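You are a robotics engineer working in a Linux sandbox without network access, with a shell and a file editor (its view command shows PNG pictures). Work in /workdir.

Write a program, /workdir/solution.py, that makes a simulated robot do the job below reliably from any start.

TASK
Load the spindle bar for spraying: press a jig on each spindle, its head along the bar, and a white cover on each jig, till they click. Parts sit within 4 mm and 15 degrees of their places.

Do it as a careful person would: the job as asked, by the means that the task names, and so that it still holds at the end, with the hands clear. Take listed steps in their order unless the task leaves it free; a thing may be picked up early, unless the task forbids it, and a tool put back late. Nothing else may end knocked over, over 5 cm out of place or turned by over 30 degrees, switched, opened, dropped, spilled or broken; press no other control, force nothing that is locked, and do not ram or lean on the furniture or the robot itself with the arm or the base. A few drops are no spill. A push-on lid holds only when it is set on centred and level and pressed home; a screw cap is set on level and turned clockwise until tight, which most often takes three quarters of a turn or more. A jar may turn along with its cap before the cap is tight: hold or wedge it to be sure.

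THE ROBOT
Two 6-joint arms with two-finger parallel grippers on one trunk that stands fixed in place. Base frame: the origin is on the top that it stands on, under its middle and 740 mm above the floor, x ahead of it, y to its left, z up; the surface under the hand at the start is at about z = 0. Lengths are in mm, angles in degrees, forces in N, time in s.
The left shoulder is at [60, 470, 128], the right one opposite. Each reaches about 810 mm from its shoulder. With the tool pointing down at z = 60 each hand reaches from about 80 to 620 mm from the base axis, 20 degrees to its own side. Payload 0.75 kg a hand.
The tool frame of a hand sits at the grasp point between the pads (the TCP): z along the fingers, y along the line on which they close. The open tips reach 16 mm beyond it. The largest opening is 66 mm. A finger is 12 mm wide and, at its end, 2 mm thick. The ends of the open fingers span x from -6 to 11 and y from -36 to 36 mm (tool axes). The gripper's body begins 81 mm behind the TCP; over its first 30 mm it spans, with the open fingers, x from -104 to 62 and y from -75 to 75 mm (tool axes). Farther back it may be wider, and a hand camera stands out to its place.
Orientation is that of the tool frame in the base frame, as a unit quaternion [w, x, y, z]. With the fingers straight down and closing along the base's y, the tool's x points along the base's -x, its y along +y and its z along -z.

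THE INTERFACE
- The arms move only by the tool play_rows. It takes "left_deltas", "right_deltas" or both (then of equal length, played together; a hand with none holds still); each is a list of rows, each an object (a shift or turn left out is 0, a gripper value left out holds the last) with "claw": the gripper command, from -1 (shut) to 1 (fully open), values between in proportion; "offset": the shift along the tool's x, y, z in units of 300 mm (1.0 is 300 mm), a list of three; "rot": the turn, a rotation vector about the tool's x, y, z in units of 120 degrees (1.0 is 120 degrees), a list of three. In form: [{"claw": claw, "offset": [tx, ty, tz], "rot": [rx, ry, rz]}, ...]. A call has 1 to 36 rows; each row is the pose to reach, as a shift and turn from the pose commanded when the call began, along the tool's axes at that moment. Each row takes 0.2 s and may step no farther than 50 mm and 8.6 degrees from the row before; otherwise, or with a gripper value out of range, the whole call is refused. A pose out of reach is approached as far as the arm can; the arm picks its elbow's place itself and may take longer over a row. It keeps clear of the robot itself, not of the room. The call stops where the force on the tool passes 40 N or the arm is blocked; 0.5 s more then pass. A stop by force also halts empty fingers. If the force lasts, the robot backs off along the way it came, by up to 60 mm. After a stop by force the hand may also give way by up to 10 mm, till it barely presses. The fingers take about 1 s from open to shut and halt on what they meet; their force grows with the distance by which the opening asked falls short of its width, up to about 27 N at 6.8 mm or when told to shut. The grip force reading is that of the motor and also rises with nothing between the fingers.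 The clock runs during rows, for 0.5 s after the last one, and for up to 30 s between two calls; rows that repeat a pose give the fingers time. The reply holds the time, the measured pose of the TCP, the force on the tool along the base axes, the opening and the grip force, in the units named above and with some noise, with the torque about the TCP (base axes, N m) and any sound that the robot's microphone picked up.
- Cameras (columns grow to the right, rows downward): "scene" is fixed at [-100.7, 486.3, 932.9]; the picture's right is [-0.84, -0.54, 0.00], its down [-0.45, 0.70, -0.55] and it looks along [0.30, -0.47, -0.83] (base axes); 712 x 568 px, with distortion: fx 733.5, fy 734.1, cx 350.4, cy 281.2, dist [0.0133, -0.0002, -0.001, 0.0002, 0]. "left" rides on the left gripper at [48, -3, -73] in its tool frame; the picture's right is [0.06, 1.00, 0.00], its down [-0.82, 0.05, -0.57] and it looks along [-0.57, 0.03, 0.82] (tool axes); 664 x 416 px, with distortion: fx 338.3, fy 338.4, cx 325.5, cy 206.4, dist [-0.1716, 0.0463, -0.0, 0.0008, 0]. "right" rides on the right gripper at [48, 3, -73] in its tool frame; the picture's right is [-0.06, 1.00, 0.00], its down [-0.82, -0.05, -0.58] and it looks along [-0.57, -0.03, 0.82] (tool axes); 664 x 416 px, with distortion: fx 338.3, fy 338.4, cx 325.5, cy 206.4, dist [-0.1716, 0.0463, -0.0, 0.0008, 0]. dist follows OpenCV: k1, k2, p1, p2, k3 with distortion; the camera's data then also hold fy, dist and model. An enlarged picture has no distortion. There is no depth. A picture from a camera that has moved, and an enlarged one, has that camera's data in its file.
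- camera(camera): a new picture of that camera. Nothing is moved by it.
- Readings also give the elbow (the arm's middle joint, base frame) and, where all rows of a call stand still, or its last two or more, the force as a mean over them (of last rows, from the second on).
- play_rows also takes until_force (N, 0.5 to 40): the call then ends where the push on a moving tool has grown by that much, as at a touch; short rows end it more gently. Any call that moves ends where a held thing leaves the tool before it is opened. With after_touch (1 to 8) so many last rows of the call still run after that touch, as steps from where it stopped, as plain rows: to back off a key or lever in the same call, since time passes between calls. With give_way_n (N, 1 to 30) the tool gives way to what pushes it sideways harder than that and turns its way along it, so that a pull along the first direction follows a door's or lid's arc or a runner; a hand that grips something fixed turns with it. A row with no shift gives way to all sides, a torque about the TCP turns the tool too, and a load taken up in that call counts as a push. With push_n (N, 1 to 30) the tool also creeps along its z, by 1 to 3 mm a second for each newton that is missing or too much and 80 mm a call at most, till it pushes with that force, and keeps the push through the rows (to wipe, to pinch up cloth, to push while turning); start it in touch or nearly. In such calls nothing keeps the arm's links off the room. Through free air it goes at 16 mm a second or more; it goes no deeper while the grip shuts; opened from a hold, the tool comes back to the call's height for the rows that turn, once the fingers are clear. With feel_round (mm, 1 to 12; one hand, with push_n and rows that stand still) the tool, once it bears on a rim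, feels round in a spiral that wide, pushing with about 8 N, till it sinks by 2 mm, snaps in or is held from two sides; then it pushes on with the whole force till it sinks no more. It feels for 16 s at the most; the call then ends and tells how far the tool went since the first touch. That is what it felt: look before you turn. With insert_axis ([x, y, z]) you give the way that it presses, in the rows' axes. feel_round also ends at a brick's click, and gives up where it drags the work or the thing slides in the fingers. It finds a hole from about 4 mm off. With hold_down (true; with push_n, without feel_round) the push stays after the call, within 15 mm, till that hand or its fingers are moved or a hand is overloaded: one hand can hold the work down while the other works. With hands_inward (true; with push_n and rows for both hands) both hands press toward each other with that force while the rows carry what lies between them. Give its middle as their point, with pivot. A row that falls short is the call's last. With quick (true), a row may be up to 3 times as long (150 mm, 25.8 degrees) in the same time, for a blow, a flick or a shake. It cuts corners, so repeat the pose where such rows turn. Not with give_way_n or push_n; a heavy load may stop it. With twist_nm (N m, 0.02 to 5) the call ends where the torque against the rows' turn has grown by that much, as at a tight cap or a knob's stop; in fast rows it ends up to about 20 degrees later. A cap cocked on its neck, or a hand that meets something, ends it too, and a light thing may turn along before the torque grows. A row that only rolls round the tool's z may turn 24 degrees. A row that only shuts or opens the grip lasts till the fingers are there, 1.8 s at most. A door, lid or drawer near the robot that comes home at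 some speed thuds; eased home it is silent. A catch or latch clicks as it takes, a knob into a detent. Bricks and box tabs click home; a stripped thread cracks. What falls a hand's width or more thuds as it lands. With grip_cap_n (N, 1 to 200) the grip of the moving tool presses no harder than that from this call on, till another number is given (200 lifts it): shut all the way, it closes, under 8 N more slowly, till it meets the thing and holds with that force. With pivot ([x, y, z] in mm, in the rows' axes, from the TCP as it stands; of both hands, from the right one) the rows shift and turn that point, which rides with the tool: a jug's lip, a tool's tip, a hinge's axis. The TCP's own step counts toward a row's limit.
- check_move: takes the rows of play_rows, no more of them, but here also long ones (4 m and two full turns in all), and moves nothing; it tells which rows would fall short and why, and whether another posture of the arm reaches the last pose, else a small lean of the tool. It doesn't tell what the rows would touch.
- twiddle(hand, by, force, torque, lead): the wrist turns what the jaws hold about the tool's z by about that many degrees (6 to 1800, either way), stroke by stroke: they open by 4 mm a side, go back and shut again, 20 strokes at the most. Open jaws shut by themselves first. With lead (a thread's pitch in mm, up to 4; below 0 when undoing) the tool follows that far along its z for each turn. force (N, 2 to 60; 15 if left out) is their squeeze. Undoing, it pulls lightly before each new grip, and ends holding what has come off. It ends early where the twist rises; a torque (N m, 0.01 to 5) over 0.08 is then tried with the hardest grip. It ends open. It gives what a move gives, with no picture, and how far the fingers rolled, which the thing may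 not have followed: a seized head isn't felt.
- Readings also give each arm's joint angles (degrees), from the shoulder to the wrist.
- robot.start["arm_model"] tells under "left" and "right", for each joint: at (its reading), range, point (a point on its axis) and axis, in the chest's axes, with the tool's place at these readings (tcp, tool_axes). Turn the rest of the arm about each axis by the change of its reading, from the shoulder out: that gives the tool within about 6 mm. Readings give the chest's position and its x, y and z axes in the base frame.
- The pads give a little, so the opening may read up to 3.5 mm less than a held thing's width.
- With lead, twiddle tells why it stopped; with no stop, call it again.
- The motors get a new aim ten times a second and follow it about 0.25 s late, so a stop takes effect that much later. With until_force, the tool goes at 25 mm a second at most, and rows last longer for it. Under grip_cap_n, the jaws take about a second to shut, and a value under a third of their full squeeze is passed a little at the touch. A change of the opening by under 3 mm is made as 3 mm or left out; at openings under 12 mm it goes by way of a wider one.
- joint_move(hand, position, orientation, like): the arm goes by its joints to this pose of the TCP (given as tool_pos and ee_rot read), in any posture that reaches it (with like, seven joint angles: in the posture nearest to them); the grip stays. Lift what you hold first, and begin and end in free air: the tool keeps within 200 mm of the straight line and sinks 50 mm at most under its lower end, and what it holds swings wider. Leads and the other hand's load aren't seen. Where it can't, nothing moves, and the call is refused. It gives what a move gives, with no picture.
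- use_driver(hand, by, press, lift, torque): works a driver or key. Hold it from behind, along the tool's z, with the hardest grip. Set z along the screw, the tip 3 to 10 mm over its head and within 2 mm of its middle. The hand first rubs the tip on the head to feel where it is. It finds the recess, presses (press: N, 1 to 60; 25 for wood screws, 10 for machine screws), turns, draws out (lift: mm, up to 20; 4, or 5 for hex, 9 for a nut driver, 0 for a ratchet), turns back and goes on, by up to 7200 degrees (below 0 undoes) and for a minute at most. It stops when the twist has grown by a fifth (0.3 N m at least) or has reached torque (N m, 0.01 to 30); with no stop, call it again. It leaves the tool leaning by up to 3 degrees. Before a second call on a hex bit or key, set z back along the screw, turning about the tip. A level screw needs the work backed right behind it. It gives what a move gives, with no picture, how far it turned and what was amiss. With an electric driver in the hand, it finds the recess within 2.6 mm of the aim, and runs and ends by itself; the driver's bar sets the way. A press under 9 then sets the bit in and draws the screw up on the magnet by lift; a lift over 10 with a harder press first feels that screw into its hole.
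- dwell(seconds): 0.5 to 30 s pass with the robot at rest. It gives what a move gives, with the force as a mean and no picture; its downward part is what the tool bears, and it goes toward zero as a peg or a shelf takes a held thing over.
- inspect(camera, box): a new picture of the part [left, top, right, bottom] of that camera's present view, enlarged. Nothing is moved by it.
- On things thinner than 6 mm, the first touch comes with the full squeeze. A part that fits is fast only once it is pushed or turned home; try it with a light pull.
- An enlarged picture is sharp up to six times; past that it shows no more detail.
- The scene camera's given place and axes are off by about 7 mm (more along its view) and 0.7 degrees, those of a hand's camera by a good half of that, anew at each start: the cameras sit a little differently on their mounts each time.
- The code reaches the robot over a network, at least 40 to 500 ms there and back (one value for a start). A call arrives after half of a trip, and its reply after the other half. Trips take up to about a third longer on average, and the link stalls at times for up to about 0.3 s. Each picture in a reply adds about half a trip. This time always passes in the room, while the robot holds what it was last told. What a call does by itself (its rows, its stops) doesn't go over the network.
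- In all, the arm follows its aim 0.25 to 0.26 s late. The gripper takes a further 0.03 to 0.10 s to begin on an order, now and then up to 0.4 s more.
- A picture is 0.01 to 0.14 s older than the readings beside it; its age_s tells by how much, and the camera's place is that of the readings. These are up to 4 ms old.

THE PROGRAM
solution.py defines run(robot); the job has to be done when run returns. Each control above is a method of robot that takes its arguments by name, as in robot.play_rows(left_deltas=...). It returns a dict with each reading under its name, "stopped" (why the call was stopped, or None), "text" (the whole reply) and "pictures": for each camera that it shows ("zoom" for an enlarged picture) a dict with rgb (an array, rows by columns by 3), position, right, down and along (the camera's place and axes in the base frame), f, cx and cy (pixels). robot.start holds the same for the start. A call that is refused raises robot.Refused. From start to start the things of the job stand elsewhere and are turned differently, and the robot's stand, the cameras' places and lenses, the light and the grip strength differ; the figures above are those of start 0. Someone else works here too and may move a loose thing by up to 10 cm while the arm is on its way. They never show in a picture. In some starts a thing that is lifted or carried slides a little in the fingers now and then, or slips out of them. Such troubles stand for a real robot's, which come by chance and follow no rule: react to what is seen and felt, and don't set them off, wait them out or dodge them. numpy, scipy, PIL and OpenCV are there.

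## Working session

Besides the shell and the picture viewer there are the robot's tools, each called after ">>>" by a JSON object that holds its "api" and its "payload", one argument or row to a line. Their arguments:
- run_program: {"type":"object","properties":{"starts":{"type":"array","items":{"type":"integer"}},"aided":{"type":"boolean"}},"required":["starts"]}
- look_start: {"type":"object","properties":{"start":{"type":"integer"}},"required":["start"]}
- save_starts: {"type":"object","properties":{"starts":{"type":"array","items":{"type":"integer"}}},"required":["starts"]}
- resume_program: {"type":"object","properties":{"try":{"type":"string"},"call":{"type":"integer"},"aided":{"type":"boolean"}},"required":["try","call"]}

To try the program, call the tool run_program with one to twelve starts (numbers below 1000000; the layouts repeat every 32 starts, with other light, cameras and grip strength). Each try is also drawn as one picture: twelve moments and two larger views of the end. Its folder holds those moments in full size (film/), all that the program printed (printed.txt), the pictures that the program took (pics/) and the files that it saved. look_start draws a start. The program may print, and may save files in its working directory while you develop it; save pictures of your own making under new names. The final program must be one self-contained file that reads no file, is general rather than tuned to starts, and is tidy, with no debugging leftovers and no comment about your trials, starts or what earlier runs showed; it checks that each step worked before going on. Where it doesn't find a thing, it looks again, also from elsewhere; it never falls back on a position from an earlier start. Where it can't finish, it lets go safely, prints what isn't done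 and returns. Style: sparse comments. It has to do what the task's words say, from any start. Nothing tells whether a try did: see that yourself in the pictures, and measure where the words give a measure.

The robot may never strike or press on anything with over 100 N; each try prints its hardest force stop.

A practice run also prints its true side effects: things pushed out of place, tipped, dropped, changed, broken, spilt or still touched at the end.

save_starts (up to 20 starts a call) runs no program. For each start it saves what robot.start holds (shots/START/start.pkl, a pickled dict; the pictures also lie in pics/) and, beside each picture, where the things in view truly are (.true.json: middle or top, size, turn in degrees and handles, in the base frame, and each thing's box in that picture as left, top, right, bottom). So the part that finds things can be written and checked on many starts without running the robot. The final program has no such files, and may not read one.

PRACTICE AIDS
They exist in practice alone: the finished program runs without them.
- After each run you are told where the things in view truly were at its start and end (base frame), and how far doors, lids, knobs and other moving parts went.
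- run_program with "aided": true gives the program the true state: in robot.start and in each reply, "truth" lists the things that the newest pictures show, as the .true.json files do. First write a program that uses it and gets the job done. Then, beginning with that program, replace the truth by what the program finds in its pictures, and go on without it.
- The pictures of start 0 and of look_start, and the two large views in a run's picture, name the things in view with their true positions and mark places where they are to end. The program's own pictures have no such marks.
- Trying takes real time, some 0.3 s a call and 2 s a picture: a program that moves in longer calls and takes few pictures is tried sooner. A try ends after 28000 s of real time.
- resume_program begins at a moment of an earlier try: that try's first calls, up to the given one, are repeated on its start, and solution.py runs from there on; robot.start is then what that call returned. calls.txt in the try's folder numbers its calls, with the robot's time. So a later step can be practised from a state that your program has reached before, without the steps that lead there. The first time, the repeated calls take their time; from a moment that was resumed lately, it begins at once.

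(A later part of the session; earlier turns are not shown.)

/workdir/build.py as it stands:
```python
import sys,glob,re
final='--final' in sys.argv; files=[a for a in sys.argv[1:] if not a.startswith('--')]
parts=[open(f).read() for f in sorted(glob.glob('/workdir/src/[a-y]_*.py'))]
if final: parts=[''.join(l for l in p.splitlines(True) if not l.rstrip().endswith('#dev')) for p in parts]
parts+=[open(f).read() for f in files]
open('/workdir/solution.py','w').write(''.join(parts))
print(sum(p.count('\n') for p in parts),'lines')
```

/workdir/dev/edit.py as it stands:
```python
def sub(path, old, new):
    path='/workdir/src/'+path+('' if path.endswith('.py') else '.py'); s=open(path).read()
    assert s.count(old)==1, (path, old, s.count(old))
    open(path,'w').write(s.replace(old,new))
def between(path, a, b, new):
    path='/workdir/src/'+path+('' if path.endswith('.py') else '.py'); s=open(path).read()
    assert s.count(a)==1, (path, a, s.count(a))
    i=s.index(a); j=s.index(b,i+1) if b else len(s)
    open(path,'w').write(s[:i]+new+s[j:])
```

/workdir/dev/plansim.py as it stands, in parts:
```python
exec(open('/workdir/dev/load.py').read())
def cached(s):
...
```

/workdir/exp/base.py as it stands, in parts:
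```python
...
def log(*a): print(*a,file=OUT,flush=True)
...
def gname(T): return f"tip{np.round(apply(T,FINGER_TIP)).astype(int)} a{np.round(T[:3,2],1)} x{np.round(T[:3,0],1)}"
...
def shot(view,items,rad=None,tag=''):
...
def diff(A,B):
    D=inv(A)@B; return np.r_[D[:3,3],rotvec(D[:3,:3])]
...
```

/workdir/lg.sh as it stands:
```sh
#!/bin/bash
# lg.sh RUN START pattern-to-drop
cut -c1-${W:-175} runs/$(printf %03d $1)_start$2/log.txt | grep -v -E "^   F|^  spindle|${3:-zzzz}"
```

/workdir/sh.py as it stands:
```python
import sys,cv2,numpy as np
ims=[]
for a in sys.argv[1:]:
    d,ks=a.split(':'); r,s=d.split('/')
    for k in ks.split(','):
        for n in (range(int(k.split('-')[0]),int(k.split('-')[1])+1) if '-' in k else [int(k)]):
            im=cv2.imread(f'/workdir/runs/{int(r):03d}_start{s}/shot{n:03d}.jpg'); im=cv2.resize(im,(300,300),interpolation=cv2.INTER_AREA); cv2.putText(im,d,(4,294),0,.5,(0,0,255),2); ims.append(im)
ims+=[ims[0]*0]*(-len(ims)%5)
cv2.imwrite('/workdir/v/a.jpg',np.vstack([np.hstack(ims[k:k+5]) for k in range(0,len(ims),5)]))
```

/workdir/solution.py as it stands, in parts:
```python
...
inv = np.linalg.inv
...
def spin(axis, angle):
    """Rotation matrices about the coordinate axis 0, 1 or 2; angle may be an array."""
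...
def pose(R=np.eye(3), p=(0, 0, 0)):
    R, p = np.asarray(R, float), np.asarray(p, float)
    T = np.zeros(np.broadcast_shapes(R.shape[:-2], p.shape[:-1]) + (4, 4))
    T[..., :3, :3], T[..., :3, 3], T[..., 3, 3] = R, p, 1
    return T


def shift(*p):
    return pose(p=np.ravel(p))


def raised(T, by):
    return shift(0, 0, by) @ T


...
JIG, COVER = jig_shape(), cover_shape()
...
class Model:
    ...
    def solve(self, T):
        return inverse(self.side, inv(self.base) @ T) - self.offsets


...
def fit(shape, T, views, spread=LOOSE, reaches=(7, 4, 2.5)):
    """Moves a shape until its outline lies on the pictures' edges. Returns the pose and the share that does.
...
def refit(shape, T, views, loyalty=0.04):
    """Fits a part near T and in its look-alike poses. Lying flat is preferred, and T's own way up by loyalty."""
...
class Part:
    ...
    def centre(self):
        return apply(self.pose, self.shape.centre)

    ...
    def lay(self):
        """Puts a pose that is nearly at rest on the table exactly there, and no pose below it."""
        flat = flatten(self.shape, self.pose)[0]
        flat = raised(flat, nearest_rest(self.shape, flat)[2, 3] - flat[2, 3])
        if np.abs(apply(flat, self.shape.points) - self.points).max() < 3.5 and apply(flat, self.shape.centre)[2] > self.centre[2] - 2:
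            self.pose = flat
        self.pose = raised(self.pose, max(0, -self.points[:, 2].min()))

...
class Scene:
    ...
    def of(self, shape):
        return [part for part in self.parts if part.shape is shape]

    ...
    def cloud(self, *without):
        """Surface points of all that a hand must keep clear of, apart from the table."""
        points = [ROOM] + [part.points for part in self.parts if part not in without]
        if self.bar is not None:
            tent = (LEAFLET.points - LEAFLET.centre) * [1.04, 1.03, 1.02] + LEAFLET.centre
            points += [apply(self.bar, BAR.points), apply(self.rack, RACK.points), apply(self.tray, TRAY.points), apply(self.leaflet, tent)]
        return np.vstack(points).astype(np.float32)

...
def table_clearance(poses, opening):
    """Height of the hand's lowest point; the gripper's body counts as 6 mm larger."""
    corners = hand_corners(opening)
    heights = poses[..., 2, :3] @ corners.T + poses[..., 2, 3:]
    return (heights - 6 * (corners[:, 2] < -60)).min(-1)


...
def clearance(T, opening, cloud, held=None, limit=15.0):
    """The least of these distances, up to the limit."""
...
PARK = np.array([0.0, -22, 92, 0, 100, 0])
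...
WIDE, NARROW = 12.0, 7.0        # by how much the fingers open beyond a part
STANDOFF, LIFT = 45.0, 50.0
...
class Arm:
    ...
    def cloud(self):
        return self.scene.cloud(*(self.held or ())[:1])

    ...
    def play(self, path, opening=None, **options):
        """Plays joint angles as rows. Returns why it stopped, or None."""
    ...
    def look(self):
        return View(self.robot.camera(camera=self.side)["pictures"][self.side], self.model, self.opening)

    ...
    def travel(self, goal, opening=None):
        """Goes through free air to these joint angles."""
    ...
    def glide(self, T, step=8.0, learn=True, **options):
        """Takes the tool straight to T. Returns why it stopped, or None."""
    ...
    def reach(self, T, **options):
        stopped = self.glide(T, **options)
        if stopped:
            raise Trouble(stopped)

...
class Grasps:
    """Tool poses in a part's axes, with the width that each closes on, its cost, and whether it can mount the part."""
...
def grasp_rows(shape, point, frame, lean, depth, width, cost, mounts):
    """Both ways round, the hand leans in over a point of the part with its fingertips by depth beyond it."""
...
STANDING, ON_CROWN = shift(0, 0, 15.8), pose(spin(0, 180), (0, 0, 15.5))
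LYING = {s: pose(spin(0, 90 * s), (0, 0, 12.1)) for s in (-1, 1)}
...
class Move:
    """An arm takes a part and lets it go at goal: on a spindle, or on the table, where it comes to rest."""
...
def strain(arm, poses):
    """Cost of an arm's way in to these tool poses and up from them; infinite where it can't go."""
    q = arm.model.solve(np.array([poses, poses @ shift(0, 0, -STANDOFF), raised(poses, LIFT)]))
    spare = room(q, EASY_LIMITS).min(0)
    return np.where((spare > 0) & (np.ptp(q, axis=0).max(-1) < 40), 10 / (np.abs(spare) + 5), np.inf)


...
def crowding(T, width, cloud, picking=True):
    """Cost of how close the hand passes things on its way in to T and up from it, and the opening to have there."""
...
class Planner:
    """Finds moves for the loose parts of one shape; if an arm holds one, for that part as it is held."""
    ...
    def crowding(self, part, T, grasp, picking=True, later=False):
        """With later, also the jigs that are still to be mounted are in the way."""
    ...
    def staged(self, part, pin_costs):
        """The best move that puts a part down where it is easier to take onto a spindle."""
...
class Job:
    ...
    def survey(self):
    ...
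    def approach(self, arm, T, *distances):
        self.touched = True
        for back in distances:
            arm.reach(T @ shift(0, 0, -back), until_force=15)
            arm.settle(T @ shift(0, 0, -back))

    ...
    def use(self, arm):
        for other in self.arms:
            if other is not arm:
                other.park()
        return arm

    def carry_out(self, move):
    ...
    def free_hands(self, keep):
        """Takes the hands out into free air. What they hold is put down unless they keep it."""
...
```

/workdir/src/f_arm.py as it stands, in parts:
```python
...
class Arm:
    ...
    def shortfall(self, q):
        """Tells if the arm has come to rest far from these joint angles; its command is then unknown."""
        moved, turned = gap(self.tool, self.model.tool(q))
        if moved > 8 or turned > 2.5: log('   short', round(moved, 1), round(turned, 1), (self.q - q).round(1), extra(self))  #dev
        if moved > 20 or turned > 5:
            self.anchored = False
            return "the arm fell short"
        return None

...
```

```bash
cd /workdir && python - <<'EOF'
import sys; sys.path.insert(0,'/workdir/dev')
from edit import *
sub('f_arm.py','if moved > 20 or turned > 5:','if moved > 45 or turned > 9:')
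EOF
for s in 3 15; do W=130 ./lg.sh 21 $s 'short|SURVEY|in hand|down|WANT|examine' | sed -E 's/^(\[[0-9]+\])+ grasp.*opening/    op/; s/array//g' | cut -c1-150; done
```

```text
MOVE right cover [203.6 -44.2  12.1] (([120.,  40.]), ([-1.,  0.,  0.])) 11.4 tip[-11   4   1] a[ 0.3  1.  -0. ] x[ 1.  
    op 28.1 29 [-0.3 -0.5 -0.6  0.1  0.1 -0.2] [-0.8 -3.5  2.4]
  leave [0.  0.8 0.6] 4.8
 RESULT END [-0.7  2.1  1.4  2.1 -0.1  0. ] 0.83
MOVE right cover [ 343.2 -325.3   12.1] (([ 360., -320.]), ([1., 0., 0.])) 11.2 tip[-2  3  1] a[-0.5  0.9 -0. ] x[-0.9 -
    op 2.8 29 [-0.9 -0.4  0.6  0.1 -0.1  0.3] [-0.9  0.2  1.2]
TROUBLE the fingers didn't close on a cover
  leave [-0.2 -0.4  0.9] 3.1
MOVE right cover [ 98.3 -31.4  12.1] (([160.,   0.]), ([1., 0., 0.])) 11.1 tip[-2  3  1] a[-0.5  0.9 -0. ] x[-0.9 -0.5  
    op 29.2 29 [ 2.6 -1.5 -0.2  0.1  0.4 -0. ] [-0.6  3.1  1.1]
 RESULT END [-0.2 -1.6 -0.5 -2.9  0.1 -9.3] 0.55
MOVE left cover [160.1   0.1  36.1] (([160., -40.]), ([ 0.,  0., -1.])) 37.6 tip[ 0  0 -4] a[-0.7  0.   0.7] x[-0.7  0. 
    op 23.5 24.2 [ 0.2  0.6  1.1 -0.  -0.   0.2] [-1.   2.6  1.1]
 RESULT CROWN [-0.1  0.6 -2.1  0.1  0.3 -0. ] 0.78
MOVE left cover [160.  -40.   15.7] (([200., -40.]), ([1., 0., 0.])) 8.7 tip[-3  0  2] a[-0.5  0.   0.9] x[-0.9  0.  -0.
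    op 23.5 24.2 [ 0.8 -0.6 -1.7  0.2  0.2 -0.5] [ 2.7 -8.1  0. ]
 RESULT END [-0.3  2.2  6.3 -9.   0.1  0.4] 0.62
MOVE right cover [200.1 -39.9  36.1] (([200., -40.]), ([ 0., -1.,  0.])) 36.9 tip[-2  2  1] a[-0.7  0.7 -0. ] x[0.7 0.7 
    op 29.0 29 [-0.7 -2.5 -0.5  0.4 -0.  -0.1] [-0.7  2.  -0.8]
 RESULT LIE [ 3.8 -0.1 -0.4 -0.1 -2.6  0.5] 0.82
MOVE right cover [200.  -40.1  12.1] (([160.,   0.]), ([1., 0., 0.])) 10.5 tip[-2  3  1] a[-0.5  0.9 -0. ] x[-0.9 -0.5  
    op 28.3 29 [ 0.1 -0.3  0.5  0.  -0.  -0. ] [1.8 2.  0.1]
 RESULT END [-0.3  2.8 -0.2  2.4 -0.3 -0.2] 0.57
MOVE right cover [160.1   0.1  36.1] (([120., -40.]), ([0., 0., 1.])) 7.8 tip[-3  0 -4] a[-0.5  0.  -0.9] x[-0.9  0.   0
    op 23.7 24.2 [ 0.7  0.9  0.7  0.  -0.   0.1] [-1.1 -4.   2.3]
 RESULT STAND [ 0.   0.4 -0.2 -0.1 -0.1 -0.1] 0.89
MOVE right cover [  48.9 -138.1   12.1] (([200., -40.]), ([1., 0., 0.])) 11.6 tip[-2 -3  1] a[-0.5 -0.9 -0. ] x[-0.9  0.
    op 28.5 29 [ 0.8  0.7  0.5 -0.   0.1 -0.1] [-0.7 -3.  -0.2]
 RESULT END [-0.5 -1.5 -0.2  0.9 -0.   0. ] 0.53
MOVE left cover [199.9 -39.9  36.1] (([ 120., -160.]), ([ 0.,  0., -1.])) 46.1 tip[14  0 -5] a[-0.9  0.   0.5] x[0.5 0. 
    op 23.5 24.2 [-2.3  0.4  1.3  0.   0.   0.1] [ 0.  -0.4  3.3]
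 RESULT CROWN [-3.7 -0.8  1.   0.2  0.5  0.6] 0.66
MOVE left cover [ 120.  -160.    15.7] (([200., -40.]), ([1., 0., 0.])) 9.1 tip[-3  0  2] a[-0.5  0.   0.9] x[-0.9  0.  
    op 23.5 24.2 [ 2.5 -1.8  0.7  0.2  0.2 -0.2] [-1.9  8.4  0.4]
 RESULT END [ 0.5 -0.6 10.7  1.2 -0.   0.1] 0.62
MOVE right cover [200.1 -39.9  36.1] (([280., -40.]), ([ 0., -1.,  0.])) 37.1 tip[10  3  1] a[-0.5  0.9 -0. ] x[-0.9 -0.
    op 26.0 29 [-0.9  0.  -0.7 -0.1 -0.1 -0. ] [ 2.9  3.7 -0.9]
[54]   !! right [] stopped in row 20 (right hand): the held thing left the tool; the commanded pose is now the measured one 661.6
TROUBLE stopped in row 20 (right hand): the held thing left the tool; the commanded pose is now the measured one
MOVE right cover [ 275.4 -297.2   12.1] (([ 280., -320.]), ([-1.,  0.,  0.])) 12.1 tip[2 3 1] a[ 0.5  0.9 -0. ] x[ 0.9 -
    op 29.0 29 [ 0.9 -1.   0.2  0.   0.   0.2] [1.4 2.8 0.5]
  leave [-0.  -0.4  0.9] 1.5
 RESULT END [ 0.8 -0.2 -0.4 -3.1 -0.2  0.1] 0.7
MOVE right cover [ 279.9 -320.    36.1] (([320.,   0.]), ([ 0.,  0., -1.])) 37.9 tip[5 0 1] a[0.7 0.  0.7] x[-0.7  0.   
    op 23.5 24.2 [ 0.  -0.1  0.8 -0.1 -0.2 -0.2] [-2.2  0.1  0.3]
 RESULT CROWN [ 6.7 -1.2  1.2 12.5 -3.3  2.4] 0.34
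MOVE right cover [ 195.6 -280.    12.1] (([ 200., -320.]), ([1., 0., 0.])) 26.7 tip[10 -2  1] a[-0.7 -0.7 -0. ] x[ 0.7 -
MOVE right cover [ 389.4 -330.1   12.1] (([ 360., -320.]), ([-1.,  0.,  0.])) 10.5 tip[2 3 1] a[ 0.5  0.9 -0. ] x[ 0.9 -
    op 28.9 29 [ 1.   0.1  0.9  0.   0.2 -0.1] [-3.9 -1.4  0.9]
 RESULT END [ 0.6 -0.1 -0.  -2.7 -0.7  5.3] 0.66
MOVE right cover [ 360.1 -319.9   36.1] (([120.,  80.]), ([ 0.,  0., -1.])) 43.4 tip[-14   0  -5] a[0.9 0.  0.5] x[-0.5 
    op 23.5 24.2 [-0.3 -0.3  2.  -0.1  0.2 -0.1] [-2.1 -1.1  1.3]
 RESULT CROWN [ 5.9  0.7 -1.1  4.7 -6.5 -1. ] 0.62
MOVE left cover [120.   80.   15.7] (([200.,  40.]), ([-1.,  0.,  0.])) 9.3 tip[3 0 2] a[0.5 0.  0.9] x[ 0.9  0.  -0.5] 
    op 23.5 24.2 [-0.6  0.2 -0.4 -0.1 -0.3  0.1] [ 0.7 -6.  -0.1]
 RESULT END [ 0.1 -0.4  0.4 -1.5 -0.   0. ] 0.76
MOVE left cover [199.9  40.1  36.1] (([120.,  80.]), ([0., 1., 0.])) 40.9 tip[-10  -3   1] a[ 0.5 -0.9 -0. ] x[ 0.9  0.5
    op 29.6 29 [ 1.6  0.   0.  -0.1  0.4 -0.2] [ 1.1 -1.2  2.6]
 RESULT LIE [ 0.4  0.3 -0.1  0.1  1.1  0.4] 0.91
MOVE left cover [119.9  79.9  12.1] (([200.,  40.]), ([-1.,  0.,  0.])) 10.9 tip[ 2 -3  1] a[ 0.5 -0.9 -0. ] x[ 0.9  0.5
    op 29.1 29 [-0.7 -0.  -0.7 -0.1 -0.2 -0.2] [-0.8  4.7  2.5]
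 RESULT END [-0.5  1.5 -0.3  1.9 -0.1 -0.1] 0.67
MOVE left cover [199.9  39.9  36.1] (([200., 200.]), ([0., 0., 1.])) 8.3 tip[ 5  0 -3] a[ 0.7  0.  -0.7] x[0.7 0.  0.7] 
    op 23.7 24.2 [-0.9  1.2 -0.1 -0.2 -0.1  0.1] [-1.   2.9  1. ]
 RESULT STAND [-0.4  0.3  0.7  0.1  0.3  0.4] 0.86
MOVE right cover [ 388.4 -227.6   12.1] (([ 360., -280.]), ([1., 0., 0.])) 13.8 tip[10 -3  1] a[-0.5 -0.9 -0. ] x[-0.9  
    op 28.9 29 [ 0.2 -0.7  1.6  0.2 -0.1  0. ] [ 1.1 -0.7  2.2]
 RESULT END [-0.9  1.7  0.2  3.9  0.1 -0.1] 0.74
MOVE right cover [ 360.  -279.9   36.1] (([120.,  80.]), ([ 0.,  0., -1.])) 39.6 tip[-5  0  1] a[-0.7  0.   0.7] x[0.7 0
    op 23.4 24.2 [-0.7  0.9  1.9 -0.1  0.4 -0.2] [-3.4 -3.7  0.6]
 RESULT CROWN [ 2.4 -0.8  0.1 -0.2  0.3  0.5] 0.68
MOVE left cover [120.   80.   15.7] (([200.,  40.]), ([1., 0., 0.])) 9.1 tip[-3  0  2] a[-0.5  0.   0.9] x[-0.9  0.  -0.
    op 23.4 24.2 [-0.8 -0.5 -2.3  0.1 -0.6  0.3] [0.8 0.1 0.4]
[43] REPLAN (([120.,  80.]), ([1., 0., 0.])) 9.3
 RESULT END [ 0.2 -1.7  3.2  2.5 -0.  -0.1] 0.71
MOVE left cover [119.9  80.1  36.1] (([120.,  80.]), ([ 0., -1.,  0.])) 40.6 tip[10  3  1] a[-0.5  0.9 -0. ] x[-0.9 -0.5
    op 29.0 29 [ 2.2  0.1  0.1  0.  -0.  -0.2] [-1.1  0.4  3.4]
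 RESULT LIE [ 1.1 -0.7 -0.1 -0.1  0.1  0. ] 0.91
MOVE left cover [119.9  79.9  12.1] (([200.,  40.]), ([1., 0., 0.])) 10.9 tip[-2  3  1] a[-0.5  0.9 -0. ] x[-0.9 -0.5  0
    op 28.9 29 [-0.  -1.6 -2.9  0.4 -0.1 -0.1] [-0.3  0.7 -0.2]
[54] REPLAN (([200.,  40.]), ([1., 0., 0.])) 9.0
 RESULT END [ 0.7  0.8 -0.8 -0.5  0.   0.1] 0.72
MOVE left cover [199.9  39.9  36.1] (([120.,  80.]), ([0., 0., 1.])) 8.6 tip[-5  0 -3] a[-0.7  0.  -0.7] x[-0.7  0.   0.
    op 23.7 24.2 [ 1.5 -0.5  0.  -0.1  0.1 -0.4] [-0.4  1.2  2.4]
 RESULT STAND [ 0.3  1.8  1.1 -0.1 -0.3  0.6] 0.85
MOVE right cover [368.7  19.9  12.1] (([ 360., -280.]), ([-1.,  0.,  0.])) 12.7 tip[ 2 -3  1] a[ 0.5 -0.9 -0. ] x[ 0.9  
    op 28.7 29 [-2.  -1.9  2.1  0.2 -0.3  0.3] [4.1 5.6 0.2]
[64]   !! right [] stopped in row 6 (right hand): the held thing left the tool; the commanded pose is now the measured one 699.6
TROUBLE stopped in row 6 (right hand): the held thing left the tool; the commanded pose is now the measured one
MOVE left cover [385.6 132.4  12.1] (([200.,  40.]), ([-1.,  0.,  0.])) 23.3 tip[-10  -3   1] a[ 0.5 -0.9 -0. ] x[ 0.9  
    op 30.2 29 [ 1.5 -0.3 -2.5 -0.1  0.  -0.1] [ 2.  -3.8 -0.3]
[68] REPLAN (([200.,  40.]), ([-1.,  0.,  0.])) 7.7
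 RESULT END [-0.4  2.2 -0.4  2.5  0.1  0.3] 0.73
MOVE left cover [199.9  40.1  36.1] (([200.,  40.]), ([ 0.,  0., -1.])) 37.5 tip[-9  0  2] a[0.5 0.  0.9] x[ 0.9  0.  -0
[71][72]TROUBLE out of reach
MOVE left cover [269.5  29.6  12.1] (([360., 120.]), ([1., 0., 0.])) 13.4 tip[-2 -3  1] a[-0.5 -0.9 -0. ] x[-0.9  0.5  0
    op 29.2 29 [ 0.5 -0.3 -1.9  0.3 -0.2  0.1] [ 0.7 -2.  -0.3]
 RESULT END [-0.1 -2.2  1.4 -2.9  0.1  0. ] 0.72
MOVE left cover [360.1 120.   36.1] (([360., 120.]), ([ 0.,  0., -1.])) 48.5 tip[ 2  0 -5] a[-0.9  0.   0.5] x[0.5 0.  0
    op 23.5 24.2 [ 1.3  0.3  0.3 -0.2  0.4  0.1] [ 0.9 -1.8  0.1]
 RESULT CROWN [14.9  1.3 -3.3  0.3  0.2  0.8] 0.84
[82]
```

```bash
cd /workdir
cat > exp/bias.py <<'EOF'

def cover_grasps():
    for x, lean in itertools.product((0, -12, 12), (-60, -45, -30, -15, 0, 15, 30, 45, 60)):
        cost = abs(x) / 8 + abs(lean) / 30
        for depth, extra in ((9, 0), (4, 1)):
            yield from grasp_rows(COVER, (x, 0, 2), spin(1, 180), lean, depth, 24.2, cost + extra, True)
            yield from grasp_rows(COVER, (x, 0, -4), np.eye(3), lean, depth, 24.2, cost + extra, False)
        for sign, (roll, depth, width, extra) in itertools.product((-1, 1), [(90, 6, 29, 0)]):
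            frame = spin(0, sign * roll) @ spin(1, 180)
            yield from grasp_rows(COVER, (x, 0, -0.5), frame, lean, depth, width, cost + extra + abs(lean) / 20, False)
COVER.grasps = Grasps(cover_grasps())
ENDS = [pose(spin(1, s * 90), (0, 0, 36.1)) for s in (-1, 1)]
COVER.rests = np.array([[rest] * 2 for rest in (STANDING, *LYING.values(), ON_CROWN, *ENDS)])
NAMES = ['STAND', 'LIE', 'LIE', 'CROWN', 'END', 'END']
KINDS = {'A': (65, 0.5, 33.5, 0.0), 'B': (70, 1.5, 33.2, 0.3), 'C': (90, 6, 28.8, 1.2), 'D': (90, -5.2, 28.5, 1.0)}

def restore(job, part):
    for _ in range(3):
        if abs(part.pose[2, 1]) > 0.97: return True
        want = 'LIE' if abs(part.pose[2, 0]) > 0.9 or abs(part.pose[2, 1]) > 0.8 else 'END'
        COVER.rest_costs = [0 if name == want else 1e4 for name in NAMES]
        part.moves = 0
        move = Planner(job.scene, job.arms, COVER).staged(part, np.zeros(6))
        if move.cost > 200: return False
        job.carry_out(move)
    return abs(part.pose[2, 1]) > 0.97

def run(robot):
    job = Job(robot); job.survey(); scene = job.scene
    rng = np.random.default_rng(int(robot.start['left_tool_pos'][0] * 10)); n = 0
    covers = [p for p in scene.of(COVER) if p.centre[2] < 13]
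    for part in covers:
        fails = 0
        try:
            while n < 44 and fails < 12:
                if not restore(job, part): break
                kind = 'ABCD'[n % 4] if fails < 2 else 'AB'[n % 2]; roll, depth, width, mid = KINDS[kind]
                bias = 3.0; cap = (8, 200)[n // 4 % 2]; lean = int(rng.choice([0, 30]))
                err = rng.uniform(-1, 1, 2) * [1.5, 1.0]
                rows = []
                for sign, sl in itertools.product((-1, 1), (-1, 1)):
                    frame = spin(0, sign * roll) @ spin(1, 180)
                    nrm = frame[:, 1] * np.sign(frame[2, 1])
                    rows += list(grasp_rows(COVER, np.array([-sl * lean / 6, 0, mid]) * [-1, 1, 1] * [1, 1, 1] * [-1, 1, 1] - (bias + err[0]) * nrm, frame, sl * lean, depth + err[1], width + 2 * bias, 0, False))
                rows = [r for r in rows if (part.pose @ r[0])[2, 2] < 0]
                opts = [(float(strain(a, part.pose @ r[0])) + crowding(part.pose @ r[0], r[1], scene.cloud(part), False)[0] + 3 * (np.abs(a.q - PARK).max() < 5), a, r) for a in job.arms for r in rows]
                if not opts: log('no grasp', kind, lean); n += 1; continue
                cost, arm, row = min(opts, key=lambda o: o[0])
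                if cost > 9:
                    log('awkward', kind, lean, cost); fails += 4; continue
                job.use(arm); n += 1
                move = Move(0, arm, part, row)
                opening = row[1] + NARROW
                T = part.pose @ move.in_part
                arm.travel(arm.model.solve(T @ shift(0, 0, -STANDOFF)), opening)
                view = arm.look(); part.pose = fit(COVER, part.pose, [view], (1, 1, 8, 4, 4, 4))[0]; part.lay()
                T = part.pose @ move.in_part
                job.approach(arm, T, 14, 0)
                e = diff(T, arm.tool)[:3]; low = table_clearance(arm.tool, opening)
                arm.play([arm.command] * 3, 0, grip_cap_n=cap); o1 = arm.opening; at = arm.tool
                stopped = arm.glide(raised(at, 25), learn=False); o2 = arm.opening
                arm.play([arm.command] * 36); o3 = arm.opening
                view = arm.look()
                nominal = view.tool @ inv(at) @ part.pose @ shift(0, 0, -bias)
                found, score = max((fit(COVER, nominal @ pose(spin(0, r)), [view], (8, 4, 4, 3, 3, 3)) for r in (-15, 0, 15)), key=lambda o: o[1])
                log('TEST', kind, 'lean', lean, 'cap', cap, 'err', err, 'low', round(float(low), 1), 'op', o1, o2, o3, 'roll', round(diff(nominal, found)[3] * np.sign(part.pose[2, 1]), 1), round(score, 2), stopped and stopped[18:50])
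                shot(view, [(COVER, found)], tag=kind)
                arm.glide(raised(at, 0.5), learn=False)
                arm.play([arm.command] * 2, opening + 4, grip_cap_n=200)
                arm.reach(arm.tool @ shift(0, 0, -STANDOFF))
                view = arm.look()
                part.pose, score = max((refit(COVER, part.pose @ shift(0, 0, z), [view]) for z in (-3, 6)), key=lambda o: o[1]); part.lay()
                fails += o3 < 20
                if score < 0.6: break
        except Trouble as t:
            log('TROUBLE', t); job.free_hands(False)
EOF
python build.py exp/base.py exp/bias.py && cat > /tmp/t1.py <<'EOF'
import sys; sys.path.insert(0,'/workdir')
import os; os.chdir('/tmp')
from solution import *
for kind,(roll,depth,width,mid) in KINDS.items():
  for lean in (0,30):
    for sl in (-1,1):
      for xs in (-1,1):
        frame=spin(0,roll)@spin(1,180); nrm=frame[:,1]*np.sign(frame[2,1])
        rows=list(grasp_rows(COVER,np.array([xs*sl*lean/6,0,mid])-3*nrm,frame,sl*lean,depth,width+6,0,False))
        if sl>0:
          for r in rows[:1]:
            R=[L for L in LYING.values() if (L@r[0])[2,2]<0][0]
            print(kind,lean,xs,gname(r[0]),'low',table_clearance(R@r[0],r[1]+7).round(1),'clear',round(clearance(r[0],r[1]+7,COVER.points),1))
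EOF
python /tmp/t1.py
```

```text
1958 lines
A 0 -1 tip[ 0 -1 -3] a[ 0.   0.9 -0.4] x[-1.  0. -0.] low 2.2 clear 4.0
A 0 1 tip[ 0 -1 -3] a[ 0.   0.9 -0.4] x[-1.  0. -0.] low 2.2 clear 4.0
A 30 -1 tip[-4 -4 -2] a[-0.5  0.8 -0.4] x[-0.9 -0.5  0.2] low 2.2 clear 4.1
A 30 1 tip[ 6 -4 -2] a[-0.5  0.8 -0.4] x[-0.9 -0.5  0.2] low 2.2 clear 4.1
B 0 -1 tip[ 0  0 -3] a[ 0.   0.9 -0.3] x[-1.  0. -0.] low 3.1 clear 4.3
B 0 1 tip[ 0  0 -3] a[ 0.   0.9 -0.3] x[-1.  0. -0.] low 3.1 clear 4.3
B 30 -1 tip[-4 -2 -2] a[-0.5  0.8 -0.3] x[-0.9 -0.5  0.2] low 3.1 clear 4.4
B 30 1 tip[ 6 -2 -2] a[-0.5  0.8 -0.3] x[-0.9 -0.5  0.2] low 3.1 clear 4.4
C 0 -1 tip[ 0  6 -2] a[ 0.  1. -0.] x[-1.  0. -0.] low 6.1 clear 4.0
C 0 1 tip[ 0  6 -2] a[ 0.  1. -0.] x[-1.  0. -0.] low 6.1 clear 4.0
C 30 -1 tip[-7  3 -2] a[-0.5  0.9 -0. ] x[-0.9 -0.5  0. ] low 6.1 clear 3.6
C 30 1 tip[ 3  3 -2] a[-0.5  0.9 -0. ] x[-0.9 -0.5  0. ] low 6.1 clear 3.6
D 0 -1 tip[ 0 -5 -2] a[ 0.  1. -0.] x[-1.  0. -0.] low 17.3 clear 3.5
D 0 1 tip[ 0 -5 -2] a[ 0.  1. -0.] x[-1.  0. -0.] low 17.3 clear 3.5
D 30 -1 tip[ 0 -8 -2] a[-0.5  0.9 -0. ] x[-0.9 -0.5  0. ] low 17.3 clear 3.6
D 30 1 tip[10 -8 -2] a[-0.5  0.9 -0. ] x[-0.9 -0.5  0. ] low 17.3 clear 3.6
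```

>>> {"api": "run_program", "payload": {
  "starts": [47,3]
}}

```text
start 47: the program ran to its end; ended at 849 s after 460 calls; force stops 0; side effects: none; picture: runs/022_start47/film.png
truly, at the start (base frame, mm): clean jig middle [142.0, -24.0, 8.0], turned -166.0 degrees; clean jig middle [377.0, 300.0, 16.0], turned 118.0 degrees; clean jig middle [473.0, 413.0, 10.0], turned 140.0 degrees; clean jig middle [241.0, 288.0, 8.0], turned -167.0 degrees; clean jig middle [162.0, 157.0, 8.0], turned 38.0 degrees; clean jig middle [168.0, 294.0, 8.0], turned -169.0 degrees; bare cover middle [389.0, -227.0, 12.0], turned -86.0 degrees; bare cover middle [370.0, 21.0, 12.0], turned 101.0 degrees; bare cover middle [387.0, 133.0, 12.0], turned 79.0 degrees; bare cover middle [162.0, -163.0, 12.0], turned -166.0 degrees; bare cover middle [390.0, -329.0, 12.0], turned -35.0 degrees; bare cover middle [271.0, 30.0, 12.0], turned 41.0 degrees; supply blister tray middle [285.0, -120.0, 8.0], turned -90.0 degrees; leaflet middle [597.0, -22.0, 133.0], turned -95.0 degrees
truly, at the end (base frame, mm): clean jig middle [142.0, -24.0, 8.0], turned -166.0 degrees; clean jig middle [377.0, 300.0, 16.0], turned 118.0 degrees; clean jig middle [473.0, 413.0, 10.0], turned 140.0 degrees; clean jig middle [241.0, 288.0, 8.0], turned -167.0 degrees; clean jig middle [162.0, 157.0, 8.0], turned 38.0 degrees; clean jig middle [168.0, 294.0, 8.0], turned -169.0 degrees; bare cover middle [370.0, 21.0, 12.0], turned 101.0 degrees; bare cover middle [387.0, 133.0, 12.0], turned 79.0 degrees; bare cover middle [166.0, -184.0, 15.0], turned -165.0 degrees; bare cover middle [390.0, -329.0, 13.0], turned -35.0 degrees; bare cover middle [243.0, 46.0,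 16.0], turned 159.0 degrees; supply blister tray middle [285.0, -120.0, 8.0], turned -90.0 degrees; leaflet middle [597.0, -22.0, 133.0], turned -95.0 degrees

start 3: the program ran to its end; ended at 1361 s after 783 calls; force stops 0; side effects: none; picture: runs/022_start3/film.png
truly, at the start (base frame, mm): clean jig middle [257.0, 323.0, 8.0], turned 77.0 degrees; clean jig middle [302.0, 439.0, 8.0], turned 35.0 degrees; clean jig middle [138.0, 328.0, 8.0], turned 26.0 degrees; clean jig middle [124.0, 159.0, 8.0], turned 4.0 degrees; clean jig middle [335.0, 173.0, 8.0], turned -16.0 degrees; clean jig middle [187.0, 74.0, 8.0], turned -147.0 degrees; bare cover middle [272.0, -297.0, 12.0], turned 100.0 degrees; bare cover middle [97.0, -31.0, 12.0], turned 104.0 degrees; bare cover middle [192.0, -279.0, 12.0], turned -171.0 degrees; bare cover middle [340.0, -325.0, 12.0], turned 64.0 degrees; bare cover middle [46.0, -137.0, 12.0], turned -61.0 degrees; bare cover middle [202.0, -44.0, 12.0], turned 95.0 degrees; supply blister tray middle [235.0, -170.0, 8.0], turned -90.0 degrees; leaflet middle [566.0, -70.0, 133.0], turned -90.0 degrees
truly, at the end (base frame, mm): clean jig middle [257.0, 323.0, 8.0], turned 77.0 degrees; clean jig middle [302.0, 439.0, 8.0], turned 35.0 degrees; clean jig middle [138.0, 328.0, 8.0], turned 26.0 degrees; clean jig middle [124.0, 159.0, 8.0], turned 4.0 degrees; clean jig middle [335.0, 173.0, 8.0], turned -16.0 degrees; clean jig middle [187.0, 74.0, 8.0], turned -147.0 degrees; bare cover middle [272.0, -297.0, 12.0], turned 99.0 degrees; bare cover middle [273.0, -26.0, 12.0], turned -1.0 degrees; bare cover middle [192.0, -280.0, 12.0], turned -172.0 degrees; bare cover middle [356.0, -319.0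, 36.0], turned 136.0 degrees; bare cover middle [46.0, -137.0, 12.0], turned -61.0 degrees; bare cover middle [185.0, -44.0, 16.0], turned 92.0 degrees; supply blister tray middle [235.0, -171.0, 8.0], turned -89.0 degrees; leaflet middle [566.0, -70.0, 133.0], turned -90.0 degrees; scrap tray middle [350.0, 750.0, 15.0], turned -90.0 degrees
```

```bash
cd /workdir; for s in 47 3; do echo == $s; sed -E 's/^(\[[0-9]+\])+//' runs/022_start$s/log.txt | grep -E '^TEST|TROUBLE|awkward|no grasp' | cut -c1-140 | sort | uniq -c | cut -c5-; done
```

```text
== 47
  1 TEST A lean 0 cap 200 err [-0.5  0.7] low 5.7 op 22.8 22.8 22.8 roll 0.2 0.31 None
  1 TEST A lean 0 cap 8 err [0.8 0.4] low 3.2 op 34.4 34.4 34.4 roll 0.8 0.85 None
  1 TEST A lean 30 cap 200 err [-0.2  0.2] low 1.8 op 33.8 33.8 33.8 roll 0.7 0.87 None
  1 TEST A lean 30 cap 8 err [-1.1  0.4] low 1.6 op 34.4 34.4 34.4 roll 1.1 0.88 None
  1 TEST A lean 30 cap 8 err [0.9 1. ] low 1.5 op 34.6 34.6 34.6 roll 0.6 0.87 None
  1 TEST B lean 0 cap 8 err [-1.2  0.2] low 2.6 op 34.0 34.0 34.0 roll 0.8 0.91 None
  1 TEST B lean 30 cap 200 err [-0.8 -0.6] low 4.0 op 33.6 33.6 33.6 roll -0.9 0.87 None
  1 TEST B lean 30 cap 200 err [0.7 0.9] low 2.7 op 33.6 33.6 33.6 roll 1.5 0.86 None
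  1 TEST B lean 30 cap 8 err [-0.1 -0.5] low 4.0 op 27.6 24.4 24.4 roll 16.2 0.5 right hand): the held thing left
  1 TEST B lean 30 cap 8 err [-1.   0.3] low 2.3 op 34.2 34.2 34.2 roll -1.4 0.86 None
  1 TEST C lean 30 cap 200 err [-1.1 -0.2] low 6.1 op 28.6 28.6 28.4 roll 0.6 0.88 None
  1 TEST C lean 30 cap 200 err [1.4 0.3] low 6.1 op 2.4 2.0 2.0 roll -15.7 0.0 None
  1 TEST C lean 30 cap 8 err [ 0.8 -0.7] low 6.5 op 29.2 29.2 29.2 roll 2.4 0.88 None
  1 TEST D lean 30 cap 200 err [-0.8 -0.1] low 17.9 op 29.8 29.8 29.6 roll 1.5 0.85 None
  1 TEST D lean 30 cap 8 err [0.6 0.7] low 15.7 op 30.4 30.4 30.4 roll 0.5 0.88 None
  1 TROUBLE stopped in row 2 (left hand): the held thing left the tool; the commanded pose is now the measured one
  1 awkward B 0 19.04673317222768
  2 awkward B 0 inf
  3 awkward B 30 inf
  1 awkward C 0 inf
== 3
  1 TEST A lean 0 cap 200 err [ 0.5 -0.8] low 3.7 op 32.2 31.3 31.3 roll 10.3 0.86 None
  1 TEST A lean 0 cap 200 err [ 1.3 -0.3] low 3.0 op 33.8 33.8 33.8 roll 1.5 0.86 None
  1 TEST A lean 0 cap 200 err [-0.1 -0.8] low 3.5 op 33.8 33.8 33.8 roll 0.7 0.91 None
  1 TEST A lean 0 cap 200 err [-0.8 -0.1] low 2.4 op 33.8 33.8 33.8 roll 1.0 0.91 None
  1 TEST A lean 0 cap 200 err [-1.  -0.4] low 1.7 op 33.8 33.8 33.8 roll 0.6 0.9 None
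  1 TEST A lean 0 cap 8 err [-0.7  0. ] low 1.8 op 34.5 34.5 34.5 roll 1.4 0.87 None
  1 TEST A lean 0 cap 8 err [-0.8 -0.4] low 2.0 op 34.5 34.5 34.5 roll 2.5 0.9 None
  1 TEST A lean 30 cap 200 err [-0.3 -0.4] low 2.7 op 33.8 33.8 33.8 roll 0.7 0.89 None
  1 TEST A lean 30 cap 200 err [-1.2  0.3] low 1.3 op 33.8 33.8 33.8 roll 0.5 0.88 None
  1 TEST A lean 30 cap 200 err [-1.5  0.1] low 2.1 op 32.9 32.9 32.9 roll 10.8 0.89 None
  1 TEST A lean 30 cap 8 err [ 0.7 -0.1] low 2.3 op 34.5 34.5 34.5 roll -3.3 0.82 None
  1 TEST A lean 30 cap 8 err [ 1.  -0.3] low 2.6 op 34.3 34.3 34.3 roll 3.5 0.85 None
  1 TEST A lean 30 cap 8 err [-0.3 -0.8] low 2.6 op 31.1 31.1 31.1 roll 19.9 0.5 None
  1 TEST A lean 30 cap 8 err [-0.7  0.8] low 1.7 op 34.5 34.5 34.5 roll 1.5 0.86 None
  1 TEST A lean 30 cap 8 err [-1.1 -1. ] low 2.5 op 33.6 33.6 33.6 roll 11.0 0.87 None
  1 TEST A lean 30 cap 8 err [-1.5  0.3] low 1.1 op 34.7 34.7 34.7 roll 0.9 0.85 None
  1 TEST A lean 30 cap 8 err [0.3 0.4] low 2.2 op 33.8 33.8 33.8 roll 9.7 0.87 None
  1 TEST A lean 30 cap 8 err [1.  0.4] low 1.8 op 34.5 34.5 34.5 roll 1.2 0.85 None
  1 TEST B lean 0 cap 200 err [ 1.3 -0.7] low 4.8 op 29.9 29.9 29.9 roll 20.6 0.89 None
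  1 TEST B lean 0 cap 200 err [-0.8  0.7] low 1.8 op 33.6 33.6 33.6 roll 0.8 0.91 None
  1 TEST B lean 0 cap 200 err [0.4 0.1] low 2.4 op 33.6 33.6 33.6 roll 0.7 0.89 None
  1 TEST B lean 0 cap 8 err [ 0.4 -0.7] low 4.0 op 34.3 34.3 34.3 roll -0.6 0.86 None
  1 TEST B lean 0 cap 8 err [-0.4  0.3] low 2.7 op 34.3 34.3 34.3 roll 2.1 0.91 None
  1 TEST B lean 0 cap 8 err [-0.7  0.3] low 2.7 op 34.3 34.3 34.3 roll -0.4 0.89 None
  1 TEST B lean 0 cap 8 err [-1.3 -0.9] low 3.7 op 34.3 34.3 34.3 roll 0.7 0.86 None
  1 TEST B lean 0 cap 8 err [1.1 0.1] low 3.1 op 34.5 34.5 34.5 roll 2.2 0.88 None
  1 TEST B lean 0 cap 8 err [1.4 0.3] low 3.9 op 33.8 33.8 33.8 roll 3.1 0.85 None
  1 TEST B lean 30 cap 200 err [ 0.5 -0. ] low 3.3 op 33.6 33.6 33.6 roll 1.1 0.88 None
  1 TEST B lean 30 cap 200 err [-0.7  0.9] low 2.7 op 33.6 33.6 33.6 roll 0.4 0.87 None
  1 TEST B lean 30 cap 200 err [-1.   0.1] low 3.4 op 33.6 33.6 33.6 roll 0.4 0.86 None
  1 TEST B lean 30 cap 200 err [0.8 0.4] low 3.0 op 33.6 33.6 33.6 roll 0.6 0.87 None
  1 TEST B lean 30 cap 200 err [1.3 0.7] low 2.5 op 33.6 33.4 33.4 roll 3.4 0.88 None
  1 TEST B lean 30 cap 8 err [ 0.5 -0.1] low 3.4 op 34.0 34.0 34.0 roll 1.0 0.86 None
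  1 TEST B lean 30 cap 8 err [ 0.5 -0.7] low 3.8 op 34.3 34.3 34.3 roll 0.8 0.87 None
  1 TEST B lean 30 cap 8 err [-0.4  0.3] low 2.2 op 34.3 34.3 34.3 roll 1.8 0.86 None
  1 TEST B lean 30 cap 8 err [-0.9 -1. ] low 4.4 op 33.1 31.1 31.1 roll 14.3 0.89 None
  1 TEST C lean 0 cap 200 err [ 0.5 -0.4] low 5.9 op 28.1 28.1 28.1 roll 1.6 0.89 None
  1 TEST C lean 0 cap 200 err [-1. -0.] low 6.9 op 28.3 28.3 28.3 roll 1.3 0.89 None
  1 TEST C lean 0 cap 8 err [-0.6  0.5] low 5.8 op 28.8 28.8 28.8 roll 1.8 0.89 None
  1 TEST C lean 30 cap 8 err [-0.4  0.1] low 5.8 op 29.4 29.4 29.4 roll 1.7 0.87 None
  1 TEST D lean 0 cap 8 err [-1.4 -0. ] low 16.8 op 27.6 8.7 0.0 roll 6.0 0.65 right hand): the held thing left
  1 TEST D lean 30 cap 200 err [ 0.2 -0.1] low 17.5 op 5.3 0.5 0.5 roll 14.0 0.59 None
  1 TEST D lean 30 cap 200 err [1.3 0.4] low 16.8 op 0.5 0.5 0.5 roll -17.2 0.0 None
  1 TEST D lean 30 cap 8 err [-0.2 -0.2] low 16.9 op 29.2 4.1 0.0 roll 3.9 0.7 right hand): the held thing left
  1 awkward A 0 20.85072495867466
  3 awkward A 0 inf
  1 awkward C 0 inf
```

```bash
cd /workdir
grep -n -B7 -A3 'blocked' runs/020_start37/log.txt | grep -v spindle | cut -c1-330 | head -30; echo; grep -n -B6 -A4 'blocked' runs/020_start52/log.txt | grep -v spindle | cut -c1-330 | head -24; grep -h ' short' runs/020_start*/log.txt runs/02[12]_start*/log.txt | sed -E 's/^(\[[0-9]+\])+//' | awk '{print int($2/5)*5, int($3)}' | sort -n | uniq -c | tr '\n' ';'
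```

```text
171-[50][51] grasp [-0.2  0.6 -0.1 -0.1 -0.2 -0.5] [-1.7 -5.   1. ] opening 10.5 12 [-1.   0.6  1.1 -0.  -0.4 -0.3] [-1.5 -3.9  2.2]
172- in hand [ 0.5  1.  -1.2  1.2 -0.1  0.2] 0.76 0.76 10.5
173-[52] in hand [ 2.2  3.1 -0.7 20.  -5.5 -9. ] 0.34 0.43 10.5
174-[53] REPLAN 1 3.2
175- in hand [-2.6 19.1 11.  39.  -2.5 -4. ] 0.17 0.29 10.5
176-[54] in hand [-3.  19.3 11.2 42.2  5.3 -2.4] 0.34 0.45 10.5
177-[55] target [-0.  0. -0.] 0.0
178:   !! right [] stopped in row 11 (right hand): the arm was blocked (forearm on something outside); the commanded pose is now the measured one 1400.3
179:TROUBLE Trouble stopped in row 11 (right hand): the arm was blocked (forearm on something outside); the commanded pose is now the measured one
180-  leave [-0.4  0.   0.9] 4.8
181- REPLAN (array([ 316.7, -385. ]), array([0. , 1. , 0.1])) 12.4
182- in hand [ 0.   0.1 -0.2  2.5  0.  -0.3] 0.62 0.62 10.5

116-SURVEY 26 j40.57 j00.54 j30.60 j50.57 j[354, 374, 33]0.61 j[310, 368, 9]0.52 c[207, 32, 12]0.77 c[279, -354, 12]0.77 c[202, -67, 12]0.75 c[124, -110, 12]0.72 c[383, -91, 16]0.69 c[246, -205, 20]0.57
117-MOVE right cover [383.  -91.   15.7] (array([360.,  40.]), array([ 0. ,  0.8, -0.6])) 45.7 tip[-12   0   0] a[0. 0. 1.] x[-1.  0.  0.] 36.2 675.6
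118- examine 2 [-0.  -0.   0.2 -0.7 -0.3  0.2] [-0.7 -0.5 -2.7  1.3 -3.  -0.2] 0.78
119-[34][35] grasp [-0.8 -0.2 -0.2 -0.  -0.2  0.3] [0.8 2.2 2. ] opening 23.4 24.2 [-0.9 -0.3  0.1 -0.  -0.2  0.3] [ 0.1 -0.3  5.6]
120- in hand [ 0.6  1.   0.1  0.9 -0.5  0.2] 0.69 0.69 23.4
121:[36]   !! right [] stopped in row 15 (right hand): the arm was blocked; the commanded pose is now the measured one 725.7
122:TROUBLE Trouble stopped in row 15 (right hand): the arm was blocked; the commanded pose is now the measured one
123-  leave [ 0.7 -0.7  0.3] 17.3
124- REPLAN (array([240., 120.]), array([ 0. ,  0.8, -0.6])) 40.3
125- in hand [-11.1  -0.6   7.1   0.1 -14.9  -0.3] 0.43 0.56 23.4
126-[37] REPLAN (array([360.,   0.]), array([ 0. ,  0.8, -0.6])) 39.4
     12 0 0;      1 0 2;      6 5 0;     27 5 1;     24 5 2;      1 5 22;      2 5 3;      4 10 0;     11 10 1;     12 10 2;     11 10 3;      4 10 4;      1 15 0;      2 15 1;      8 15 3;      8 15 4;      1 20 1;      5 20 2;      1 20 3;      3 25 2;      1 40 1;      1 45 0;      1 50 0;
```

```bash
cd /workdir && ls runs/020_start37 | grep -v shot | head; grep -n -E ' (139[0-9]|1400)\.[0-9]' runs/020_start37/calls.txt | cut -c1-200 | head -8; grep -n -E ' (71[5-9]|72[0-9])\.[0-9]' runs/020_start52/calls.txt | cut -c1-200; grep -h ' short' runs/020_start*/log.txt runs/02[12]_start*/log.txt | sed -E 's/^(\[[0-9]+\])+//' | awk '$2>24 || $3>8' | cut -c1-170; ls runs/020_start52/pics | tail -3; python sh.py 20/37:52-56 20/52:35-39
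```

```text
calls.txt
film
film.png
log.txt
pics
printed.txt
solution.py
659:659 1391.3 s play_rows
660:660 1391.7 s camera
661:661 1394.4 s play_rows
662:662 1394.8 s camera
663:663 1396.5 s play_rows
664:664 1396.9 s camera
665:665 1400.3 s play_rows
408:408 715.5 s play_rows
409:409 715.6 s camera
410:410 717.4 s play_rows
411:411 718.8 s play_rows
412:412 720.0 s play_rows
413:413 722.0 s play_rows
414:414 722.1 s camera
415:415 725.7 s play_rows
416:416 726.7 s play_rows
417:417 727.8 s joint_move
418:418 729.8 s play_rows
   short 50.0 0.0 [  2.7  13.5   1.3   5.6 -13.8  -6.9] ['clock: 2676.0', "right hand out of reach, approached as far as the arm can: row 1 (row 1: the arm would meet the
TROUBLE Trouble the arm fell short
   short 48.4 0.3 [  2.7  13.1   1.3   5.2 -13.3  -6.4] ['clock: 2679.7', "right hand out of reach, approached as far as the arm can: row 1 (row 1: the arm would meet the
TROUBLE Trouble the arm fell short
   short 43.2 1.1 [ 1.3 -5.4 -2.5  2.   8.7 -1.9] ['clock: 1202.4']
TROUBLE Trouble the arm fell short
   short 24.7 3.0 [-0.6  2.8 -0.9 -0.3 -2.8  0.1] ['clock: 1250.9']
TROUBLE Trouble the arm fell short
TROUBLE Trouble the arm fell short
   short 27.4 2.9 [-0.8  3.1 -1.2 -0.5 -2.2  0.1] ['clock: 1303.2']
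TROUBLE Trouble the arm fell short
   short 25.4 2.7 [-0.9  2.8 -0.7  0.1 -2.7 -0.6] ['clock: 1327.3']
TROUBLE Trouble the arm fell short
TROUBLE Trouble the arm fell short
TROUBLE Trouble the arm fell short
   short 25.0 2.5 [-1.   2.8 -0.4  0.4 -2.4 -0.9] ['clock: 1401.5']
TROUBLE Trouble the arm fell short
   short 24.3 2.6 [-0.6  2.9 -1.  -0.1 -2.4  0.1] ['clock: 1424.7']
TROUBLE Trouble the arm fell short
   short 5.0 22.0 [  1.7  -0.1  -0.2   1.3   1.9 -21.6] ['clock: 747.1', "right hand out of reach, approached as far as the arm can: row 11 (row 11: the arm would meet th
TROUBLE the arm fell short
985_right.png
997_left.json
997_left.png
```

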